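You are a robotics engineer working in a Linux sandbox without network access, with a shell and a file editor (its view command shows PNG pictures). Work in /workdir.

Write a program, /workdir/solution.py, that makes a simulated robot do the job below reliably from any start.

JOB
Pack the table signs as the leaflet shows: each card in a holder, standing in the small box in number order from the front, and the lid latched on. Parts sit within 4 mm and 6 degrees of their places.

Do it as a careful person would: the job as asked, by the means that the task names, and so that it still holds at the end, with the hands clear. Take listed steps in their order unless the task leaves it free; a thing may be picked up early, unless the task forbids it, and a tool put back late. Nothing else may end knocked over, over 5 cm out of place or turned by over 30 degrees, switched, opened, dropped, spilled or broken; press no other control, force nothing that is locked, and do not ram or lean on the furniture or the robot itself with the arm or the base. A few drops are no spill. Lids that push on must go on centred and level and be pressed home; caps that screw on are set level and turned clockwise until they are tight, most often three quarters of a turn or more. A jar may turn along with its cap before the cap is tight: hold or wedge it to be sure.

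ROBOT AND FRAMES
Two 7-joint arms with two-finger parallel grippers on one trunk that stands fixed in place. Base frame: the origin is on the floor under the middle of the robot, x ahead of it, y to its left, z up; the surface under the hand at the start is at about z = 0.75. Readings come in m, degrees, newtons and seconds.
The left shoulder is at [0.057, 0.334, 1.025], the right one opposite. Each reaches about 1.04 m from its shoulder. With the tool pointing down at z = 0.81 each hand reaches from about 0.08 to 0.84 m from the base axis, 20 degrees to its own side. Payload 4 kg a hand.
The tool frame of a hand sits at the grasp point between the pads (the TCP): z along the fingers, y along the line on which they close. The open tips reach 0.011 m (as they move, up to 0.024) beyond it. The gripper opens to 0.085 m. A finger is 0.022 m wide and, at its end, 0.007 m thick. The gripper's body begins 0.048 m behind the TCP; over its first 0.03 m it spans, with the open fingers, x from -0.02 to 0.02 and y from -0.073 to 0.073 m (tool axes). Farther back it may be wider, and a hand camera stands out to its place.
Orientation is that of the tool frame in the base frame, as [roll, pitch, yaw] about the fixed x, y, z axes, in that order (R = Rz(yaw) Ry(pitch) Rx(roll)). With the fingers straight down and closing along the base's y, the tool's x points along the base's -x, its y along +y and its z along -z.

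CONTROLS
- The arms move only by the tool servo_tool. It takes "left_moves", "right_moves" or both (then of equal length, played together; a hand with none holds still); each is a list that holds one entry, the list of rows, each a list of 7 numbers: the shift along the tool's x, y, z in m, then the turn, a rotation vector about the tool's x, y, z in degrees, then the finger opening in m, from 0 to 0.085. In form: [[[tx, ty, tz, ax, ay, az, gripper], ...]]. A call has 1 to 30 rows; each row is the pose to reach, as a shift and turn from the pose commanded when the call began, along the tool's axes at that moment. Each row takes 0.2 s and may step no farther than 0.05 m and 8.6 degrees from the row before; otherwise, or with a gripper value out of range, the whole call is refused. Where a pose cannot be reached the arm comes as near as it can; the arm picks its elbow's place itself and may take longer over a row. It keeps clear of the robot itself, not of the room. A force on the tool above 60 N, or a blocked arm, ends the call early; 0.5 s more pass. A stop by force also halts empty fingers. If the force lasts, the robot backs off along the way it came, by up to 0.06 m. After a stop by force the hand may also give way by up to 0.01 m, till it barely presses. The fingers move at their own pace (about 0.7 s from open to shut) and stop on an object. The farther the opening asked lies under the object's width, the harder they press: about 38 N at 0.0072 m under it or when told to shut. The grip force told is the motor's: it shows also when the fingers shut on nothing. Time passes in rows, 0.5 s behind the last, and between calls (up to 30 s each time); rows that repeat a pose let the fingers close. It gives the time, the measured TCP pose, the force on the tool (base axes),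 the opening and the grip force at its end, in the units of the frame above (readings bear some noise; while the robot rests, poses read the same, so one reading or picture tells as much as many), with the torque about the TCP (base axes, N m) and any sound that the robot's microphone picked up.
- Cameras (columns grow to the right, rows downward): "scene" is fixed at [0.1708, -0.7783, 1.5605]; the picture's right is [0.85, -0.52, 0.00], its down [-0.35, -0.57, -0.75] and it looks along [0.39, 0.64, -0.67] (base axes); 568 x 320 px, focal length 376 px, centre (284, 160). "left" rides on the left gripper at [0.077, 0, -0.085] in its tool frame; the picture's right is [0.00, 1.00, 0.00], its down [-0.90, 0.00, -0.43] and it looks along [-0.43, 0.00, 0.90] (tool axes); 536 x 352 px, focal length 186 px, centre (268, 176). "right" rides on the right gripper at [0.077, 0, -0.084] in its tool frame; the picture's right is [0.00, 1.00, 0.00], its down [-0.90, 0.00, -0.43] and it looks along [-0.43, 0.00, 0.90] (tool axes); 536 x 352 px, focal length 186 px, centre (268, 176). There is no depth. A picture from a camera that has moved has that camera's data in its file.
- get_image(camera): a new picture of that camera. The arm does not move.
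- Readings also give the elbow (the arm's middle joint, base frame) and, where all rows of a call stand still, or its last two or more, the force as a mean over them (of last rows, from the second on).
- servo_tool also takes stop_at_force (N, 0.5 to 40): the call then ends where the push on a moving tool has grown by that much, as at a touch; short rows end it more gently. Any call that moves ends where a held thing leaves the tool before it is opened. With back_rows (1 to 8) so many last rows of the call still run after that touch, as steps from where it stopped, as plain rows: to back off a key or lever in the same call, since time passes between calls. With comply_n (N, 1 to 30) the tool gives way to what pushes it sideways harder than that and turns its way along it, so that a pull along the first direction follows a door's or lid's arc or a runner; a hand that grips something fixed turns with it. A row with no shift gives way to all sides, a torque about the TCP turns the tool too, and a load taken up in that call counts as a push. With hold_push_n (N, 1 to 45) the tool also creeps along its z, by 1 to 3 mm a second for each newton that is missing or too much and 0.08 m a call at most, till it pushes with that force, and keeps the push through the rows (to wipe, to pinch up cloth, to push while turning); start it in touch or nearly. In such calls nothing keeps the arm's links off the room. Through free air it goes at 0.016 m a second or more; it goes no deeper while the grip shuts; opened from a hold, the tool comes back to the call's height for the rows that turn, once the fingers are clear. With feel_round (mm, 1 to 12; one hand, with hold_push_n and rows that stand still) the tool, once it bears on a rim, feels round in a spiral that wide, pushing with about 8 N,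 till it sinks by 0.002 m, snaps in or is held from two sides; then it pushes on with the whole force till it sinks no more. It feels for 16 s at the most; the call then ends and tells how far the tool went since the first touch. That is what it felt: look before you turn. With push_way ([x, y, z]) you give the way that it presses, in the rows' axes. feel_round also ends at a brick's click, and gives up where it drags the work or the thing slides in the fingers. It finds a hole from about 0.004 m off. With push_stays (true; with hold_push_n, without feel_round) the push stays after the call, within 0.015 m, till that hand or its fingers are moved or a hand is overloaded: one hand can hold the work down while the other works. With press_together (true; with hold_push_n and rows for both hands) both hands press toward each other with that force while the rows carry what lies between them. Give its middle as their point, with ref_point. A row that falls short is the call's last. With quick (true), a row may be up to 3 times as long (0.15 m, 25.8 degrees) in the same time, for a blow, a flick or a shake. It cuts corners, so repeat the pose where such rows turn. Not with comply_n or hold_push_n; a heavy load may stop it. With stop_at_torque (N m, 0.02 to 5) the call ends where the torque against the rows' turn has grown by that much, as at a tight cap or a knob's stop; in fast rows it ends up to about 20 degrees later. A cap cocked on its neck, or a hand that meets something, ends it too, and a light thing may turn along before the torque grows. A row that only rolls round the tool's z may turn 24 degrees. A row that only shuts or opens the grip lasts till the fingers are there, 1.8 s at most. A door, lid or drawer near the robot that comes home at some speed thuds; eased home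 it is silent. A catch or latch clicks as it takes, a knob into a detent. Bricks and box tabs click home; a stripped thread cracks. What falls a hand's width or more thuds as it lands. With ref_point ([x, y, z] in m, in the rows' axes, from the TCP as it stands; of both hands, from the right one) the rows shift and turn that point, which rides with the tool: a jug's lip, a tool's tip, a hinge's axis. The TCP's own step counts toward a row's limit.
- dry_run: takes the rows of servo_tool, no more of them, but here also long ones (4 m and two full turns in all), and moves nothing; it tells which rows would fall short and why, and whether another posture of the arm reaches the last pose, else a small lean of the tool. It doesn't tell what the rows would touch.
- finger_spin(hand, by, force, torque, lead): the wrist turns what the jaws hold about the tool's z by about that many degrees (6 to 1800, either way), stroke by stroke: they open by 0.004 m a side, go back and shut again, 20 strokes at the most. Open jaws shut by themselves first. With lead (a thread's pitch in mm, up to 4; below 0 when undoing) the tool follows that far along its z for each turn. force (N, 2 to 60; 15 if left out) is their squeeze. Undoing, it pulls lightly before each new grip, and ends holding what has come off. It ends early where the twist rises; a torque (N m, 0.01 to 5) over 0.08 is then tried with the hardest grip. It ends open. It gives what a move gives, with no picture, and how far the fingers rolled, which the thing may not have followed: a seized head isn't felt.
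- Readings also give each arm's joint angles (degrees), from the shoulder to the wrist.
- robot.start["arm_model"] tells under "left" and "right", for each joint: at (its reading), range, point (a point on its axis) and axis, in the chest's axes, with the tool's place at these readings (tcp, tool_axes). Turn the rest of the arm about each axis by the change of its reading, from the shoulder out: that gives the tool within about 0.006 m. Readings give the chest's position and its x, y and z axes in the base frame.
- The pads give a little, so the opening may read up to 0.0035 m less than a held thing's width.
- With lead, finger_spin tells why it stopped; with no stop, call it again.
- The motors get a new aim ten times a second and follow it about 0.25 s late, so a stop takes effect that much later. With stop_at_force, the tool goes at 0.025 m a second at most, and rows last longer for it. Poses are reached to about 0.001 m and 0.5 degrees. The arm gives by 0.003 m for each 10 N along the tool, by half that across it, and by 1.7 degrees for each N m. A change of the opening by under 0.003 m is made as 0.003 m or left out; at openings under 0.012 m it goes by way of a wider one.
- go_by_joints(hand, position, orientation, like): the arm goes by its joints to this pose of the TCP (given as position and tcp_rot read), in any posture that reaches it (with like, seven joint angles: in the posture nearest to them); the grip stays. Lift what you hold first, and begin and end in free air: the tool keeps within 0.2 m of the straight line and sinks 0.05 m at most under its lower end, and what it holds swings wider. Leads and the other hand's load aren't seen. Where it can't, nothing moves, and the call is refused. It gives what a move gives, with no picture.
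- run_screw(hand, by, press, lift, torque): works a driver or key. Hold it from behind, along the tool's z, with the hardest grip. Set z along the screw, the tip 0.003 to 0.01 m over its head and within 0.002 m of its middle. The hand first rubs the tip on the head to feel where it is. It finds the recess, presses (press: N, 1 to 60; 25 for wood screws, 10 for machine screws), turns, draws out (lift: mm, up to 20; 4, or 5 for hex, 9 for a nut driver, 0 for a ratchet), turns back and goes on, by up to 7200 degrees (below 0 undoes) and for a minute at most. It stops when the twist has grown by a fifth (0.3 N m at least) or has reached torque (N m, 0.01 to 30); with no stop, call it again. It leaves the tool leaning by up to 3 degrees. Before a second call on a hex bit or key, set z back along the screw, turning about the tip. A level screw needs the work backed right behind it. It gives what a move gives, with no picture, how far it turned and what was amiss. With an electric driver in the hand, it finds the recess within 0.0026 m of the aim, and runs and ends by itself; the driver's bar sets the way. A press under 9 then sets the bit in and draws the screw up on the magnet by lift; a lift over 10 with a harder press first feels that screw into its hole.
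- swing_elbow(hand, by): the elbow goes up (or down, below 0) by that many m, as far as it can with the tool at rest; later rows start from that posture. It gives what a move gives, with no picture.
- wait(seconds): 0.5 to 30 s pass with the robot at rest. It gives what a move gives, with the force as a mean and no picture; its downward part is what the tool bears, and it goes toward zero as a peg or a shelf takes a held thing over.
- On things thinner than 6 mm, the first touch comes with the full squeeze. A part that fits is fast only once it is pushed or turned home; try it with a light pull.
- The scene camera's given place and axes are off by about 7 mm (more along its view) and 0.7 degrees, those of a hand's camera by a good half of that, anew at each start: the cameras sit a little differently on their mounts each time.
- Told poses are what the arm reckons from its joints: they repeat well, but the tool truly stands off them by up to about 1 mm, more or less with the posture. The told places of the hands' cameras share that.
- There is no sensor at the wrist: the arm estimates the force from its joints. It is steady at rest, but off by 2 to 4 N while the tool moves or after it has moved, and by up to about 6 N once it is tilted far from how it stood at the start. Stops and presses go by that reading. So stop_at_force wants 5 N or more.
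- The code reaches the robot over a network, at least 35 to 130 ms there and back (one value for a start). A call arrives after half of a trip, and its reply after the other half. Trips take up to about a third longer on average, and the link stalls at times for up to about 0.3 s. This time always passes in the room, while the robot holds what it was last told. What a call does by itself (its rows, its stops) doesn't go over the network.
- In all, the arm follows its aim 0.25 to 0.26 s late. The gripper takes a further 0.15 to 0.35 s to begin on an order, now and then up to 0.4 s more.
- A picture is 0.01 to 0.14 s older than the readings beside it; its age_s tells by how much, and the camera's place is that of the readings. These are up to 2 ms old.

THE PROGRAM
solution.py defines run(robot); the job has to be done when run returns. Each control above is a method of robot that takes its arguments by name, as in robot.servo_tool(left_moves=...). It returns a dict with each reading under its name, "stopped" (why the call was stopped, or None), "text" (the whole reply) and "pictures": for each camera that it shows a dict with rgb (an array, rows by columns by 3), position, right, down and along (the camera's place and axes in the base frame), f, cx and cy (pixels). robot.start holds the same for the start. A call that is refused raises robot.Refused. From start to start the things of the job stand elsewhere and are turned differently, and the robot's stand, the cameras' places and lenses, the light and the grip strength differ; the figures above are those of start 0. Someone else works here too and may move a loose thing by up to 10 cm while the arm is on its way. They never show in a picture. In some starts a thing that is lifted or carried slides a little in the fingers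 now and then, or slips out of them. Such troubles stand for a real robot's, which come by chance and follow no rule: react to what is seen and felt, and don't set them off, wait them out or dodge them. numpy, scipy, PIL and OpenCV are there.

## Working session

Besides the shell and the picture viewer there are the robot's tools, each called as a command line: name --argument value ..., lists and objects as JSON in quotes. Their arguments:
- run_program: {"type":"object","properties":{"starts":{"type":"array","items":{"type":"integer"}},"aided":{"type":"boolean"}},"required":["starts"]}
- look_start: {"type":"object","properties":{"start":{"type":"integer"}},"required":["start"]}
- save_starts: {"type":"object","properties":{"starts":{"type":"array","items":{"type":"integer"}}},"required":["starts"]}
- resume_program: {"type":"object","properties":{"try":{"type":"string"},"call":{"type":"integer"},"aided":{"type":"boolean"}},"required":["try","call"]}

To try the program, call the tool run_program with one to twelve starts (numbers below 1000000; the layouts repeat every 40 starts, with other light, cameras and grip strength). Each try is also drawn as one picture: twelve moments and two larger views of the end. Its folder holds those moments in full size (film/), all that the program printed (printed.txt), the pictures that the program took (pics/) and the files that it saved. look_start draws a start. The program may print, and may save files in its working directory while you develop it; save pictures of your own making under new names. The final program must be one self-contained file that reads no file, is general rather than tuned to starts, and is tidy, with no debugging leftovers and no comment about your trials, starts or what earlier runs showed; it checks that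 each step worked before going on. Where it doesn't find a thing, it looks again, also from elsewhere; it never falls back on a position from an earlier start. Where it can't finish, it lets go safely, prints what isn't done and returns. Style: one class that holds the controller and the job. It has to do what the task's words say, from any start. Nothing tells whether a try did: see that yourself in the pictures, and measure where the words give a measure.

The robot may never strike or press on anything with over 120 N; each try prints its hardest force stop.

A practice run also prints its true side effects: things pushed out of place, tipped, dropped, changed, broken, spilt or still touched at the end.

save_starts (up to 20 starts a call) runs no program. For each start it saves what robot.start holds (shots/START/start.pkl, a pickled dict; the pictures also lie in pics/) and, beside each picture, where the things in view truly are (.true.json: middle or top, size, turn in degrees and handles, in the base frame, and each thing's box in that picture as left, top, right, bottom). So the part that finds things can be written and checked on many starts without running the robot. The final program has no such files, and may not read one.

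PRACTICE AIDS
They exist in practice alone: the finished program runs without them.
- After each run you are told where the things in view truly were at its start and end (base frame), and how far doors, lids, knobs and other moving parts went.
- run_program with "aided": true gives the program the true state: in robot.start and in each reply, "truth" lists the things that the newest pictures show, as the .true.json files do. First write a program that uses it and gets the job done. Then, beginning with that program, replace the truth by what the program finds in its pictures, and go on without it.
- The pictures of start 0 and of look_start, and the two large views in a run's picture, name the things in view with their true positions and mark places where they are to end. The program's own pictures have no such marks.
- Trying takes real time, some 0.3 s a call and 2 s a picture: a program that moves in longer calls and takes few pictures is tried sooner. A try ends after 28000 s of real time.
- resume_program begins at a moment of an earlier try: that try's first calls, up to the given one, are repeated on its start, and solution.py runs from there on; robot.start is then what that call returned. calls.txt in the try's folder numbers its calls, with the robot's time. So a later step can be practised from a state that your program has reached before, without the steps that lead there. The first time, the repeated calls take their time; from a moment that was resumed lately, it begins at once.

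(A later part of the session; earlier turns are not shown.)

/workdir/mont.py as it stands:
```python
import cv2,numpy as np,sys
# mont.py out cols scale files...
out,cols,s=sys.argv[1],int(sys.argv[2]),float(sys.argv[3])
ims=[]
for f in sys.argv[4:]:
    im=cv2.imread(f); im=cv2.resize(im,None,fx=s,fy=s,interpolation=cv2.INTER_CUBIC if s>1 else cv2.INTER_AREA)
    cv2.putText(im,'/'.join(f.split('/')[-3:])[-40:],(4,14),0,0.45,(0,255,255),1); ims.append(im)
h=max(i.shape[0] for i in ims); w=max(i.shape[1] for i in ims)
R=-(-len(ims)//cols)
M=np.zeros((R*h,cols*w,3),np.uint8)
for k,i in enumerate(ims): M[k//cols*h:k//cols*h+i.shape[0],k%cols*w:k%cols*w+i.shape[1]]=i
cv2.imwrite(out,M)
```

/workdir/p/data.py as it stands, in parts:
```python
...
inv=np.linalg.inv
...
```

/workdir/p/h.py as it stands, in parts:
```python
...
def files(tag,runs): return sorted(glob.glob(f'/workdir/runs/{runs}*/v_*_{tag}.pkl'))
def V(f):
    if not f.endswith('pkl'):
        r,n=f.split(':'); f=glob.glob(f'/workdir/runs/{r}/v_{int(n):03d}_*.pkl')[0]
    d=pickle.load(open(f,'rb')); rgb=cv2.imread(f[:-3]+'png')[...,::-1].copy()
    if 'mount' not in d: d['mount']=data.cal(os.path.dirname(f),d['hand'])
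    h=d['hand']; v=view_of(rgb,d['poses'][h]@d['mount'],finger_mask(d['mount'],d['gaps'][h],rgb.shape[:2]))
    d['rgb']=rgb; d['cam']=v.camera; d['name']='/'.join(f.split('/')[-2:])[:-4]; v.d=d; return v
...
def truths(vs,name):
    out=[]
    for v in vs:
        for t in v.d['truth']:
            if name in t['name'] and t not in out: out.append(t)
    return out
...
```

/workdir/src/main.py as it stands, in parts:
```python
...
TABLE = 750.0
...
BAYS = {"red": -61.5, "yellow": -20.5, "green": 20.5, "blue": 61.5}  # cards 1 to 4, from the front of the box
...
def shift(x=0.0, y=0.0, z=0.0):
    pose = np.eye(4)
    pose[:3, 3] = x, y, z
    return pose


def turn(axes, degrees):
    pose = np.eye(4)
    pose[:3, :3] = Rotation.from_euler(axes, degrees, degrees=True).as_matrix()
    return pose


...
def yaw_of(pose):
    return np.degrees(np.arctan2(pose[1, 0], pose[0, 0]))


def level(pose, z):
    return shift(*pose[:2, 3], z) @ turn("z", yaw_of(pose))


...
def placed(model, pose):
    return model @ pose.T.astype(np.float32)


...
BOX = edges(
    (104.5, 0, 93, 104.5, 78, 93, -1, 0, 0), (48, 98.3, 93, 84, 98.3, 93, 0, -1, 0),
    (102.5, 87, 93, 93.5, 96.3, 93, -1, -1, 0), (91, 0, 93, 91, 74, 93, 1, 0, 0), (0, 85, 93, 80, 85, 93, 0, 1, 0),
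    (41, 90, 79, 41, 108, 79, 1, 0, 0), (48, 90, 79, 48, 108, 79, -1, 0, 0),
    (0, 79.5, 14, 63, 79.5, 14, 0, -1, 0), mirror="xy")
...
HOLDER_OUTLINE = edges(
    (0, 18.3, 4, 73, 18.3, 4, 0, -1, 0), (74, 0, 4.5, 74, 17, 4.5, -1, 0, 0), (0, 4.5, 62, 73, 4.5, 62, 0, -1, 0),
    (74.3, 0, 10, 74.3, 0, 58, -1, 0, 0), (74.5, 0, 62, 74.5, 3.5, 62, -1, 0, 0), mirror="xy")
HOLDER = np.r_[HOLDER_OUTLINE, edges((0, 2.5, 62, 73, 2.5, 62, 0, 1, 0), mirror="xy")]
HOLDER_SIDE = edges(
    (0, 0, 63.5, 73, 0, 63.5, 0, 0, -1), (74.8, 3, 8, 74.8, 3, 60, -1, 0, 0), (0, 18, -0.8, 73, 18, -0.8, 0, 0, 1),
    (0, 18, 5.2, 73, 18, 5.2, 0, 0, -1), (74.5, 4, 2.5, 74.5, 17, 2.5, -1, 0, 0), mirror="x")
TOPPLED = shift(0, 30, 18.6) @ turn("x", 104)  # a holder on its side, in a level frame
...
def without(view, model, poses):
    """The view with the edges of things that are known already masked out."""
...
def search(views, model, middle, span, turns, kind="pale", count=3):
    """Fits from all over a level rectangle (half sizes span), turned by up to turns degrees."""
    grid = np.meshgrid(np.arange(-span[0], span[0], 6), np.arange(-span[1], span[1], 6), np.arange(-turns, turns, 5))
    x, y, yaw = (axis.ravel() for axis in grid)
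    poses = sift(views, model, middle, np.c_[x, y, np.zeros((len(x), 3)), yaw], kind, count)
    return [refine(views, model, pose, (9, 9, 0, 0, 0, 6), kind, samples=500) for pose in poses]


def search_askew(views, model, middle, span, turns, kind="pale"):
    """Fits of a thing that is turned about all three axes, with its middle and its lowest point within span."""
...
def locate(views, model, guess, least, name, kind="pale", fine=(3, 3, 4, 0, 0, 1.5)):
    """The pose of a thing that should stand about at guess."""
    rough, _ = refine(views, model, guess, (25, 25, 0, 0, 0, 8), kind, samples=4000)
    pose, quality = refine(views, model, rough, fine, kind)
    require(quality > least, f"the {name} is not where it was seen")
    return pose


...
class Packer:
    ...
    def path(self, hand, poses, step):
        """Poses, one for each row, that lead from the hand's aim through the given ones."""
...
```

run_program --starts '[1,3,4,6]' --aided true

```text
start 1: the program crashed; ended at 248 s after 134 calls; force stops 0; side effects: none; picture: runs/047_start1/film.png
truly, at the start (base frame, m): small clear box middle [0.675, -0.17, 0.797], turned -94.0 degrees; lid with the black handle middle [0.662, -0.463, 0.769], turned 3.0 degrees; acrylic sign holder middle [0.552, 0.058, 0.781], turned -83.0 degrees; red table card middle [0.621, 0.24, 0.791], turned 7.0 degrees; acrylic sign holder middle [0.623, 0.065, 0.781], turned -93.0 degrees; yellow table card middle [0.629, 0.18, 0.791], turned 7.0 degrees; acrylic sign holder middle [0.698, 0.048, 0.781], turned -97.0 degrees; green table card middle [0.617, 0.27, 0.791], turned 7.0 degrees; acrylic sign holder middle [0.846, -0.012, 0.781], turned -95.0 degrees; blue table card middle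 [0.626, 0.206, 0.791], turned 7.0 degrees; card rack middle [0.623, 0.223, 0.76], turned 7.0 degrees; marker pack middle [0.615, 0.335, 0.759], turned -3.0 degrees; right latch of the small box middle [0.667, -0.284, 0.81], turned to 158.0 degrees (shut 0.0, open 158.0); left latch of the small box middle [0.683, -0.057, 0.81], turned to 158.0 degrees (shut 0.0, open 158.0)
truly, at the end (base frame, m): small clear box middle [0.675, -0.17, 0.797], turned -94.0 degrees; lid with the black handle middle [0.662, -0.463, 0.769], turned 3.0 degrees; acrylic sign holder middle [0.614, -0.165, 0.785], turned -95.0 degrees; red table card middle [0.621, 0.24, 0.791], turned 7.0 degrees; acrylic sign holder middle [0.574, -0.025, 0.761], turned -110.0 degrees; yellow table card middle [0.629, 0.18, 0.791], turned 7.0 degrees; acrylic sign holder middle [0.737, -0.174, 0.785], turned -94.0 degrees; green table card middle [0.617, 0.27, 0.791], turned 7.0 degrees; acrylic sign holder middle [0.654, -0.169, 0.785], turned -94.0 degrees; blue table card middle [0.626, 0.206, 0.791], turned 7.0 degrees; right latch of the small box middle [0.667, -0.284, 0.81], turned to 157.9 degrees (shut 0.0, open 158.0); left latch of the small box middle [0.684, -0.057, 0.81], turned to 157.9 degrees (shut 0.0, open 158.0); brown kit box left front ear middle [0.567, 0.491, 0.751], turned to -0.0 degrees (shut 90.0, open 0.0); table sign leaflet middle [0.892, -0.366, 0.895], turned -88.0 degrees; brown kit box left side middle [0.567, 0.613, 0.751], turned to 0.0 degrees (shut 90.0, open 0.0); marker pack middle [0.615, 0.335, 0.759], turned -3.0 degrees
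truly, parts that move: right latch of the small box turns from 0 (shut) to 158 (open) degrees: 158 at the start, 157.9 to 158 on the way, 157.9 at the end; left latch of the small box turns from 0 (shut) to 158 (open) degrees: 158 at the start, 157.9 to 158 on the way, 157.9 at the end; brown kit box left front ear turns from 90 (shut) to 0 (open) degrees: -0 at the start, -0 to -0 on the way, -0 at the end; brown kit box left side turns from 90 (shut) to 0 (open) degrees: 0 at the start, 0 to 0 on the way, 0 at the end; brown kit box inner wall turns from 90 (shut) to 0 (open) degrees: -0 at the start, -0 to -0 on the way, -0 at the end; brown kit box wall top turns from 90 (shut) to 0 (open) degrees: -0 at the start, -0 to -0 on the way, -0 at the end; brown kit box front wall turns from 90 (shut) to 0 (open) degrees: -0 at the start, -0 to -0 on the way, -0 at the end
  thud release call 25
DROP blue [-30.4 229.4 131.3] call 28 []
Trouble: dropped.
  (call 28, picture 9)
DROP red [-63.2 154.  129.7] call 74 [([-111.0, 138.0, 11.0], 104, -16)]
Trouble: dropped.
  (call 74, picture 23)
DROP yellow [-20.9  -0.3  72.1] call 121 [([-111.0, 138.0, 11.0], 104, -16)]
Trouble: dropped.
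  (call 121, picture 37)
Traceback (most recent call last):
  File "solution.py", line 1220, in run
    try: d.run()
         ~~~~~^^
  File "solution.py", line 1115, in run
    if not self.persist(*step):
           ~~~~~~~~~~~~^^^^^^^
  File "solution.py", line 1092, in persist
    act(*what)
    ~~~^^^^^^^
  File "solution.py", line 780, in fill_bay
    self.take_holder(colour)
    ~~~~~~~~~~~~~~~~^^^^^^^^
  File "solution.py", line 713, in take_holder
    return self.stand_up(holder) if plan is True else self.lift_holder(*plan)
                                                      ~~~~~~~~~~~~~~~~^^^^^^^
TypeError: <run_path>.Packer.lift_holder() argument after * must be an iterable, not numpy.bool

start 3: the program ran to its end; ended at 534 s after 289 calls; force stops 0; side effects: none; picture: runs/047_start3/film.png
truly, at the start (base frame, m): small clear box middle [0.607, -0.134, 0.797], turned -92.0 degrees; lid with the black handle middle [0.646, -0.438, 0.769], turned 175.0 degrees; acrylic sign holder middle [0.513, 0.16, 0.781], turned 91.0 degrees; red table card middle [0.706, 0.272, 0.791], turned -7.0 degrees; acrylic sign holder middle [0.582, 0.077, 0.781], turned -91.0 degrees; yellow table card middle [0.699, 0.212, 0.791], turned -7.0 degrees; acrylic sign holder middle [0.664, 0.096, 0.781], turned -85.0 degrees; green table card middle [0.71, 0.302, 0.791], turned -7.0 degrees; acrylic sign holder middle [0.812, 0.062, 0.781], turned -73.0 degrees; blue table card middle [0.702, 0.238, 0.791], turned -7.0 degrees; marker pack middle [0.565, 0.385, 0.759], turned -3.0 degrees; right latch of the small box middle [0.603, -0.247, 0.81], turned to 158.0 degrees (shut 0.0, open 158.0); card rack middle [0.704, 0.255, 0.76], turned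 -7.0 degrees; left latch of the small box middle [0.611, -0.02, 0.81], turned to 158.0 degrees (shut 0.0, open 158.0); red timer middle [0.715, 0.385, 0.759], turned -95.0 degrees; brown kit box inner wall middle [0.64, 0.481, 0.751], turned to -0.0 degrees (shut 90.0, open 0.0)
truly, at the end (base frame, m): small clear box middle [0.607, -0.134, 0.798], turned -92.0 degrees; lid with the black handle middle [0.646, -0.438, 0.769], turned 175.0 degrees; acrylic sign holder middle [0.513, 0.16, 0.781], turned 91.0 degrees; red table card middle [0.706, 0.272, 0.791], turned -7.0 degrees; acrylic sign holder middle [0.64, -0.124, 0.81], turned 178.0 degrees; yellow table card middle [0.699, 0.212, 0.791], turned -7.0 degrees; acrylic sign holder middle [0.58, 0.104, 0.781], turned -92.0 degrees; green table card middle [0.71, 0.302, 0.791], turned -7.0 degrees; acrylic sign holder middle [0.812, 0.062, 0.781], turned -73.0 degrees; blue table card middle [0.702, 0.238, 0.791], turned -7.0 degrees; brown kit box left front ear middle [0.517, 0.541, 0.751], turned to -0.0 degrees (shut 90.0, open 0.0); marker pack middle [0.565, 0.385, 0.759], turned -3.0 degrees; brown kit box left side middle [0.517, 0.663, 0.751], turned to 0.0 degrees (shut 90.0, open 0.0); brown kit box inner wall middle [0.64, 0.481, 0.751], turned to -0.0 degrees (shut 90.0, open 0.0); brown kit box wall top middle [0.64, 0.51, 0.751], turned to -0.0 degrees (shut 90.0, open 0.0); brown kit box front wall middle [0.64, 0.54, 0.751], turned to -0.0 degrees (shut 90.0, open 0.0)
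truly, parts that move: right latch of the small box turns from 0 (shut) to 158 (open) degrees: 158 at the start, 157.9 to 158 on the way, 157.9 at the end; left latch of the small box turns from 0 (shut) to 158 (open) degrees: 158 at the start, 157.8 to 158 on the way, 157.8 at the end; brown kit box inner wall turns from 90 (shut) to 0 (open) degrees: -0 at the start, -0 to -0 on the way, -0 at the end; brown kit box left front ear turns from 90 (shut) to 0 (open) degrees: -0 at the start, -0 to -0 on the way, -0 at the end; brown kit box wall top turns from 90 (shut) to 0 (open) degrees: -0 at the start, -0 to -0 on the way, -0 at the end; brown kit box front wall turns from 90 (shut) to 0 (open) degrees: -0 at the start, -0 to -0 on the way, -0 at the end; brown kit box left side turns from 90 (shut) to 0 (open) degrees: 0 at the start, 0 to 0 on the way, 0 at the end
DROP blue [ 35.2  62.9 128.1] call 28 [([56.0, -6.0, 70.0], 98, 84)]
Trouble: dropped.
  (call 28, picture 9)
  high touch seat 87.9 call 54
  (call 65, picture 20)
  MISS enter_bay right [ 0.9  0.8 -4.9 -0.3  0.2  0.1] [ 657.3 -135.6  935.2   -9.9    0.1   88.2] [  2.  47. -37.  66.  34.  68.  49.] call 91
  high touch seat 118.5 call 92
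  (call 102, picture 31)
  MISS enter_bay right [ 0.4  1.1 -4.3 -0.3  0.5  0.1] [ 656.6 -136.1  935.4  -10.2    0.    87.9] [ -1.  48. -45.  66.  40.  70.  45.] call 128
  high touch seat 119.0 call 129
  (call 139, picture 42)
  MISS enter_bay right [-0.   0.9 -5.4 -0.6  0.4  0.1] [ 657.1 -136.1  934.3   -9.9    0.1   87.6] [ -2.  50. -49.  66.  44.  71.  43.] call 165
  high touch seat 119.5 call 166
  (call 176, picture 53)
  MISS enter_bay right [ 0.4  1.  -4.6 -0.3  0.3 -0.4] [ 656.7 -135.6  935.2  -10.3   -0.1   87.9] [ -0.  48. -44.  66.  39.  70.  46.] call 202
  high touch seat 118.9 call 203
  (call 213, picture 64)
  MISS enter_bay right [ 0.9  1.  -4.5  0.1  0.3 -0. ] [ 657.1 -136.5  935.2  -10.1    0.2   88.2] [ -1.  49. -47.  65.  42.  71.  45.] call 239
  high touch seat 114.8 call 240
  high touch put_aside 14.1 call 242
  (call 250, picture 75)
  MISS enter_bay right [ 0.2  1.3 -4.  -0.2  0.3  0.1] [ 657.1 -136.1  935.1   -9.8    0.1   88.1] [ -2.  50. -49.  65.  43.  72.  44.] call 276
  high touch seat 108.9 call 277
  MISS put_aside right [-0.2 -2.7  1.5  0.3 -0.3 -0.6] [580.4 101.9 844.8   0.2  -0.   88.1] [ 28.  68. -46.  40.  42.  83.  33.] call 279
  high touch put_aside 16.3 call 280
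Not done: the holder for the blue card is not in its bay, nor is what comes after that.
t 533.9 calls 289 pictures 86

start 4: the program ran to its end; ended at 586 s after 290 calls; force stops 0; side effects: none; picture: runs/047_start4/film.png
truly, at the start (base frame, m): small clear box middle [0.528, -0.19, 0.797], turned -93.0 degrees; lid with the black handle middle [0.487, -0.474, 0.769], turned -114.0 degrees; acrylic sign holder middle [0.424, 0.063, 0.781], turned -80.0 degrees; red table card middle [0.566, 0.236, 0.791], turned -10.0 degrees; acrylic sign holder middle [0.491, 0.057, 0.781], turned -89.0 degrees; yellow table card middle [0.556, 0.177, 0.791], turned -10.0 degrees; acrylic sign holder middle [0.561, 0.037, 0.781], turned -94.0 degrees; green table card middle [0.572, 0.266, 0.791], turned -10.0 degrees; acrylic sign holder middle [0.683, 0.02, 0.781], turned -91.0 degrees; blue table card middle [0.56, 0.203, 0.791], turned -10.0 degrees; right latch of the small box middle [0.522, -0.304, 0.81], turned to 158.0 degrees (shut 0.0, open 158.0); left latch of the small box middle [0.533, -0.077, 0.81], turned to 158.0 degrees (shut 0.0, open 158.0); card rack middle [0.563, 0.219, 0.76], turned -10.0 degrees; marker pack middle [0.465, 0.335, 0.759], turned -3.0 degrees; red timer middle [0.615, 0.335, 0.759], turned -95.0 degrees; brown kit box inner wall middle [0.54, 0.431, 0.751], turned to -0.0 degrees (shut 90.0, open 0.0)
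truly, at the end (base frame, m): small clear box middle [0.529, -0.19, 0.798], turned -93.0 degrees; lid with the black handle middle [0.487, -0.474, 0.769], turned -114.0 degrees; acrylic sign holder middle [0.424, 0.063, 0.781], turned -80.0 degrees; red table card middle [0.566, 0.236, 0.791], turned -10.0 degrees; acrylic sign holder middle [0.564, -0.154, 0.811], turned 173.0 degrees; yellow table card middle [0.556, 0.177, 0.791], turned -10.0 degrees; acrylic sign holder middle [0.509, 0.056, 0.781], turned -93.0 degrees; green table card middle [0.572, 0.266, 0.791], turned -10.0 degrees; acrylic sign holder middle [0.683, 0.02, 0.781], turned -91.0 degrees; blue table card middle [0.56, 0.203, 0.791], turned -10.0 degrees; brown kit box front wall middle [0.54, 0.49, 0.751], turned to -0.0 degrees (shut 90.0, open 0.0); brown kit box wall top middle [0.54, 0.46, 0.751], turned to -0.0 degrees (shut 90.0, open 0.0); brown kit box inner wall middle [0.54, 0.431, 0.751], turned to -0.0 degrees (shut 90.0, open 0.0); right latch of the small box middle [0.523, -0.303, 0.81], turned to 157.9 degrees (shut 0.0, open 158.0); brown kit box left side middle [0.417, 0.613, 0.751], turned to 0.0 degrees (shut 90.0, open 0.0); marker pack middle [0.465, 0.335, 0.759], turned -3.0 degrees
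truly, parts that move: right latch of the small box turns from 0 (shut) to 158 (open) degrees: 158 at the start, 157.8 to 158 on the way, 157.9 at the end; left latch of the small box turns from 0 (shut) to 158 (open) degrees: 158 at the start, 157.8 to 158 on the way, 157.9 at the end; brown kit box inner wall turns from 90 (shut) to 0 (open) degrees: -0 at the start, -0 to -0 on the way, -0 at the end; brown kit box left front ear turns from 90 (shut) to 0 (open) degrees: -0 at the start, -0 to -0 on the way, -0 at the end; brown kit box wall top turns from 90 (shut) to 0 (open) degrees: -0 at the start, -0 to -0 on the way, -0 at the end; brown kit box front wall turns from 90 (shut) to 0 (open) degrees: -0 at the start, -0 to -0 on the way, -0 at the end; brown kit box left side turns from 90 (shut) to 0 (open) degrees: 0 at the start, 0 to 0 on the way, 0 at the end
DROP blue [ 24.2  82.4 127.6] call 28 [([73.0, 14.0, 79.0], 95, 89)]
Trouble: dropped.
  (call 28, picture 9)
  high touch seat 85.8 call 54
  (call 65, picture 20)
  MISS enter_bay right [ 0.3  0.8 -2.9 -0.1  0.1 -0.3] [ 578.9 -191.9  941.4   -9.9   -0.    87.4] [ -7.  35. -38.  87.  30.  59.  49.] call 89
  MISS enter_bay right [ 0.9  1.6 -6.  -1.   0.8  0.2] [ 577.7 -192.3  935.1   -9.9   -0.    87.4] [ -7.  34. -38.  88.  30.  56.  48.] call 92
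  high touch seat 116.1 call 93
  high touch put_aside 11.4 call 95
  (call 103, picture 31)
  MISS enter_bay right [ 0.7  1.8 -5.8 -0.4  0.5  0.3] [ 577.8 -192.4  935.2   -9.8   -0.1   87.6] [-13.  39. -50.  87.  39.  62.  42.] call 129
  high touch seat 116.3 call 130
  MISS put_aside right [-2.3 -0.9  2.1  0.2 -0.5  0. ] [509.6  41.9 844.7   0.2  -0.1  87.6] [ 19.  56. -45.  71.  39.  69.  23.] call 132
  high touch put_aside 8.2 call 133
  (call 141, picture 42)
  MISS enter_bay right [ 0.6  1.6 -5.3 -0.7  0.7  0.1] [ 577.7 -191.8  935.3   -9.9   -0.    87.5] [-15.  40. -55.  88.  42.  63.  39.] call 167
  high touch seat 118.0 call 168
  (call 178, picture 53)
  MISS enter_bay right [ 0.9  1.5 -4.5 -0.6  0.9  0.2] [ 577.7 -192.1  936.   -10.    -0.1   87.5] [-13.  39. -50.  88.  39.  61.  41.] call 204
  high touch seat 104.1 call 205
  high touch put_aside 17.0 call 207
  (call 215, picture 64)
  MISS enter_bay right [-0.2  0.8 -4.1 -0.6  0.6  0. ] [ 578.1 -192.3  935.5   -9.9    0.1   87.4] [-15.  41. -56.  88.  43.  63.  38.] call 241
  high touch seat 117.7 call 242
  (call 252, picture 75)
  MISS enter_bay right [ 1.   2.2 -4.1 -0.6  0.6 -0.2] [ 577.9 -191.7  936.4   -9.8    0.1   87.2] [-16.  42. -58.  87.  45.  65.  37.] call 278
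  high touch seat 118.7 call 279
Not done: the holder for the blue card is not in its bay, nor is what comes after that.
t 585.5 calls 290 pictures 86

start 6: the program crashed; ended at 87 s after 41 calls; force stops 0; side effects: none; picture: runs/047_start6/film.png
truly, at the start (base frame, m): small clear box middle [0.572, -0.183, 0.797], turned -90.0 degrees; lid with the black handle middle [0.565, -0.449, 0.769], turned -176.0 degrees; acrylic sign holder middle [0.457, 0.04, 0.781], turned -92.0 degrees; red table card middle [0.704, 0.222, 0.791], turned 16.0 degrees; acrylic sign holder middle [0.538, 0.054, 0.781], turned -83.0 degrees; yellow table card middle [0.721, 0.164, 0.791], turned 16.0 degrees; acrylic sign holder middle [0.623, 0.039, 0.781], turned -85.0 degrees; green table card middle [0.696, 0.251, 0.791], turned 16.0 degrees; acrylic sign holder middle [0.81, -0.001, 0.781], turned -64.0 degrees; blue table card middle [0.714, 0.19, 0.791], turned 16.0 degrees; brown kit box left side middle [0.467, 0.613, 0.751], turned to 0.0 degrees (shut 90.0, open 0.0); brown kit box left back ear middle [0.467, 0.736, 0.751], turned to 0.0 degrees (shut 90.0, open 0.0); brown kit box left front ear middle [0.467, 0.491, 0.751], turned to -0.0 degrees (shut 90.0, open 0.0); brown kit box middle [0.59, 0.613, 0.751], turned 0.0 degrees; right latch of the small box middle [0.572, -0.297, 0.81], turned to 158.0 degrees (shut 0.0, open 158.0); brown kit box back wall middle [0.59, 0.736, 0.751], turned to -0.0 degrees (shut 90.0, open 0.0)
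truly, at the end (base frame, m): small clear box middle [0.575, -0.184, 0.798], turned -90.0 degrees; lid with the black handle middle [0.565, -0.449, 0.769], turned -176.0 degrees; acrylic sign holder middle [0.457, 0.04, 0.781], turned -92.0 degrees; red table card middle [0.704, 0.222, 0.791], turned 16.0 degrees; acrylic sign holder middle [0.635, -0.172, 0.826], turned -87.0 degrees; yellow table card middle [0.721, 0.164, 0.791], turned 16.0 degrees; acrylic sign holder middle [0.623, 0.039, 0.781], turned -85.0 degrees; green table card middle [0.696, 0.251, 0.791], turned 16.0 degrees; acrylic sign holder middle [0.81, -0.001, 0.781], turned -64.0 degrees; blue table card middle [0.714, 0.19, 0.791], turned 16.0 degrees; right latch of the small box middle [0.574, -0.297, 0.81], turned to 158.0 degrees (shut 0.0, open 158.0); left latch of the small box middle [0.576, -0.07, 0.81], turned to 157.9 degrees (shut 0.0, open 158.0); brown kit box left front ear middle [0.467, 0.491, 0.751], turned to -0.0 degrees (shut 90.0, open 0.0); brown kit box left side middle [0.467, 0.613, 0.751], turned to 0.0 degrees (shut 90.0, open 0.0); brown kit box front wall middle [0.59, 0.49, 0.751], turned to -0.0 degrees (shut 90.0, open 0.0); brown kit box wall top middle [0.59, 0.46, 0.751], turned to -0.0 degrees (shut 90.0, open 0.0)
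truly, parts that move: brown kit box left side turns from 90 (shut) to 0 (open) degrees: 0 at the start, 0 to 0 on the way, 0 at the end; brown kit box left back ear turns from 90 (shut) to 0 (open) degrees: 0 at the start, 0 to 0 on the way, 0 at the end; brown kit box left front ear turns from 90 (shut) to 0 (open) degrees: -0 at the start, -0 to -0 on the way, -0 at the end; right latch of the small box turns from 0 (shut) to 158 (open) degrees: 158 at the start, 158 to 158 on the way, 158 at the end; brown kit box back wall turns from 90 (shut) to 0 (open) degrees: -0 at the start, -0 to -0 on the way, -0 at the end; left latch of the small box turns from 0 (shut) to 158 (open) degrees: 158 at the start, 157.9 to 158 on the way, 157.9 at the end; brown kit box inner wall turns from 90 (shut) to 0 (open) degrees: -0 at the start, -0 to -0 on the way, -0 at the end; brown kit box wall top turns from 90 (shut) to 0 (open) degrees: -0 at the start, -0 to -0 on the way, -0 at the end
DROP blue [ 45.   36.1 127.4] call 28 [([63.0, 11.0, 76.0], 40, 3)]
Trouble: dropped.
  (call 28, picture 9)
Traceback (most recent call last):
  File "solution.py", line 1220, in run
    try: d.run()
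         ~~~~~^^
  File "solution.py", line 1115, in run
    if not self.persist(*step):
           ~~~~~~~~~~~~^^^^^^^
  File "solution.py", line 1092, in persist
    act(*what)
    ~~~^^^^^^^
  File "solution.py", line 780, in fill_bay
    self.take_holder(colour)
    ~~~~~~~~~~~~~~~~^^^^^^^^
  File "solution.py", line 713, in take_holder
    return self.stand_up(holder) if plan is True else self.lift_holder(*plan)
                                                      ~~~~~~~~~~~~~~~~^^^^^^^
TypeError: <run_path>.Packer.lift_holder() argument after * must be an iterable, not numpy.bool
```

```bash
cd /workdir; python mont.py v/a.png 3 0.95 runs/047_start3/v_013*.png runs/047_start3/v_014*.png runs/047_start3/v_025*.png runs/047_start4/v_013*.png runs/047_start4/v_014*.png runs/047_start4/v_025*.png
```

```text
(no output)
```

View /workdir/v/a.png

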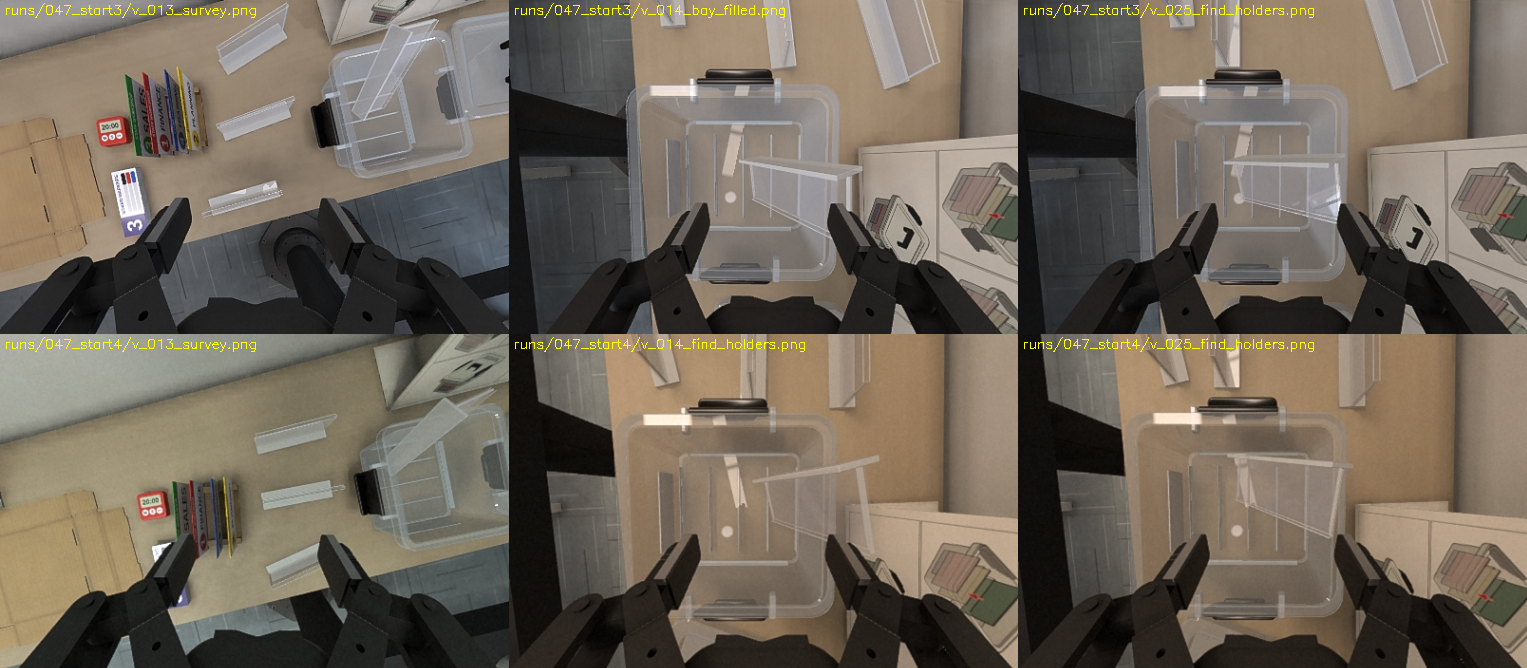

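```bash
cd /workdir; cat > p/s8.py <<'E'
from h import *
import time
def att(pose,box):
    p=inv(box)@pose; c=(p@(0,0,31,1))[:3]
    return f"{c.round()} tilt {np.degrees(np.arccos(p[2,2])):.0f}"
def surveyviews(run,k):
    fs=[f for f in files('survey',run) if int(os.path.basename(f)[2:5])<k][-4:]
    return [V(f) for f in fs]
def bay(box,c): return box@shift(BAYS[c],0,4)@turn('z',90)
def case(run,k):
    vs=[V(f'{run}:{k}'),V(f'{run}:{k+1}')]; box=locate(vs,BOX,level(vs[1].d['box'],TABLE),0.2,'box')
    sv=surveyviews(run,k)
    known=[bay(box,c) for c in vs[0].d['slots']]
    tr=[((inv(box)@np.r_[np.multiply(t['centre'],1000),1])[:3].round().astype(int).tolist(),t['tilt']) for t in truths(vs,'holder') if t['tilt']>3 and t['centre'][2]>.7]
    print(run,k,list(vs[0].d['slots']),tr)
    return [without(v,HOLDER,known) for v in sv+vs],box
if __name__=='__main__':
  sv=surveyviews('047_start3',14)
  print([(round(float(q),2),p[:2,3].round().tolist(),round(yaw_of(p))) for p,q in sorted(search(sv,HOLDER_OUTLINE,shift(700,50,TABLE),(350,400),90,count=24),key=lambda f:-f[1]) if q>0.38])
  for run,k in [('047_start3',14),('047_start3',25),('047_start4',14),('047_start4',25),('045_start1',34)]:
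    views,box=case(run,k)
    for rep in range(3):
      t=time.time()
      fits=search_askew(views,placed(HOLDER_SIDE,TOPPLED),box@shift(z=9),(70,60,6),(35,70,180))
      fits=sorted(fits,key=lambda f:-f[1])
      print('  ',round(time.time()-t,1),' | '.join(f'{q:.2f} '+att(p@TOPPLED,box) for p,q in fits[:3]))
E
cd p; python s8.py
```

```text
[(0.87, [811.0, 62.0], -73), (0.7, [664.0, 95.0], -84), (0.68, [512.0, 159.0], -89), (0.5, [512.0, 175.0], -89), (0.46, [512.0, 144.0], -89), (0.46, [816.0, 49.0], -73), (0.45, [663.0, 113.0], -85), (0.43, [511.0, 199.0], -89), (0.4, [804.0, 86.0], -73), (0.4, [513.0, 103.0], -89)]
047_start3 14 [] [([56, -6, 70], 98)]
   6.8 0.71 [56. -8. 74.] tilt 96 | 0.71 [56. -8. 74.] tilt 96 | 0.44 [-59.  -6.  11.] tilt 116
   6.7 0.71 [56. -8. 74.] tilt 96 | 0.53 [ 55. -11.  77.] tilt 92 | 0.48 [-58.   1.  20.] tilt 118
   7.3 0.71 [56. -8. 74.] tilt 96 | 0.71 [56. -8. 74.] tilt 96 | 0.48 [-58.   1.  20.] tilt 118
047_start3 25 [] [([36, -2, 63], 100)]
   7.7 0.74 [36. -3. 62.] tilt 98 | 0.74 [36. -3. 62.] tilt 98 | 0.50 [37. 46. 63.] tilt 100
   7.4 0.74 [36. -3. 62.] tilt 98 | 0.50 [37. 46. 63.] tilt 99 | 0.48 [37. 45. 62.] tilt 101
   6.5 0.74 [36. -3. 62.] tilt 98 | 0.53 [36. -3. 60.] tilt 99 | 0.50 [37. 46. 63.] tilt 100
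047_start4 14 [] [([72, 14, 79], 95)]
   7.4 0.52 [73. 14. 86.] tilt 94 | 0.36 [51.  7. -4.] tilt 79 | 0.35 [-14.   3.  27.] tilt 115
   6.9 0.52 [73. 14. 86.] tilt 94 | 0.43 [-53.   4.  23.] tilt 109 | 0.40 [75. 55. 68.] tilt 102
   6.7 0.52 [73. 14. 86.] tilt 94 | 0.43 [-53.   4.  23.] tilt 109 | 0.40 [75. 55. 68.] tilt 102
047_start4 25 [] [([37, 29, 63], 100)]
   6.5 0.68 [38. 30. 66.] tilt 97 | 0.54 [39. 31. 62.] tilt 100 | 0.53 [33. 32. 61.] tilt 97
   6.6 0.68 [38. 30. 66.] tilt 97 | 0.44 [47. 26. 51.] tilt 75 | 0.44 [-57.   2.  20.] tilt 115
   6.9 0.68 [38. 30. 66.] tilt 97 | 0.68 [38. 30. 66.] tilt 97 | 0.44 [-57.   3.  20.] tilt 116
045_start1 34 ['blue'] []
   7.1 0.50 [29. -9.  2.] tilt 83 | 0.50 [29.  6.  4.] tilt 83 | 0.39 [19.  1. 25.] tilt 86
   7.2 0.50 [29. -9.  2.] tilt 83 | 0.50 [29.  6.  4.] tilt 83 | 0.39 [-72.   7.  -0.] tilt 84
   6.9 0.50 [29.  6.  4.] tilt 83 | 0.41 [ 25. -17.  10.] tilt 86 | 0.39 [19.  1. 25.] tilt 86
```

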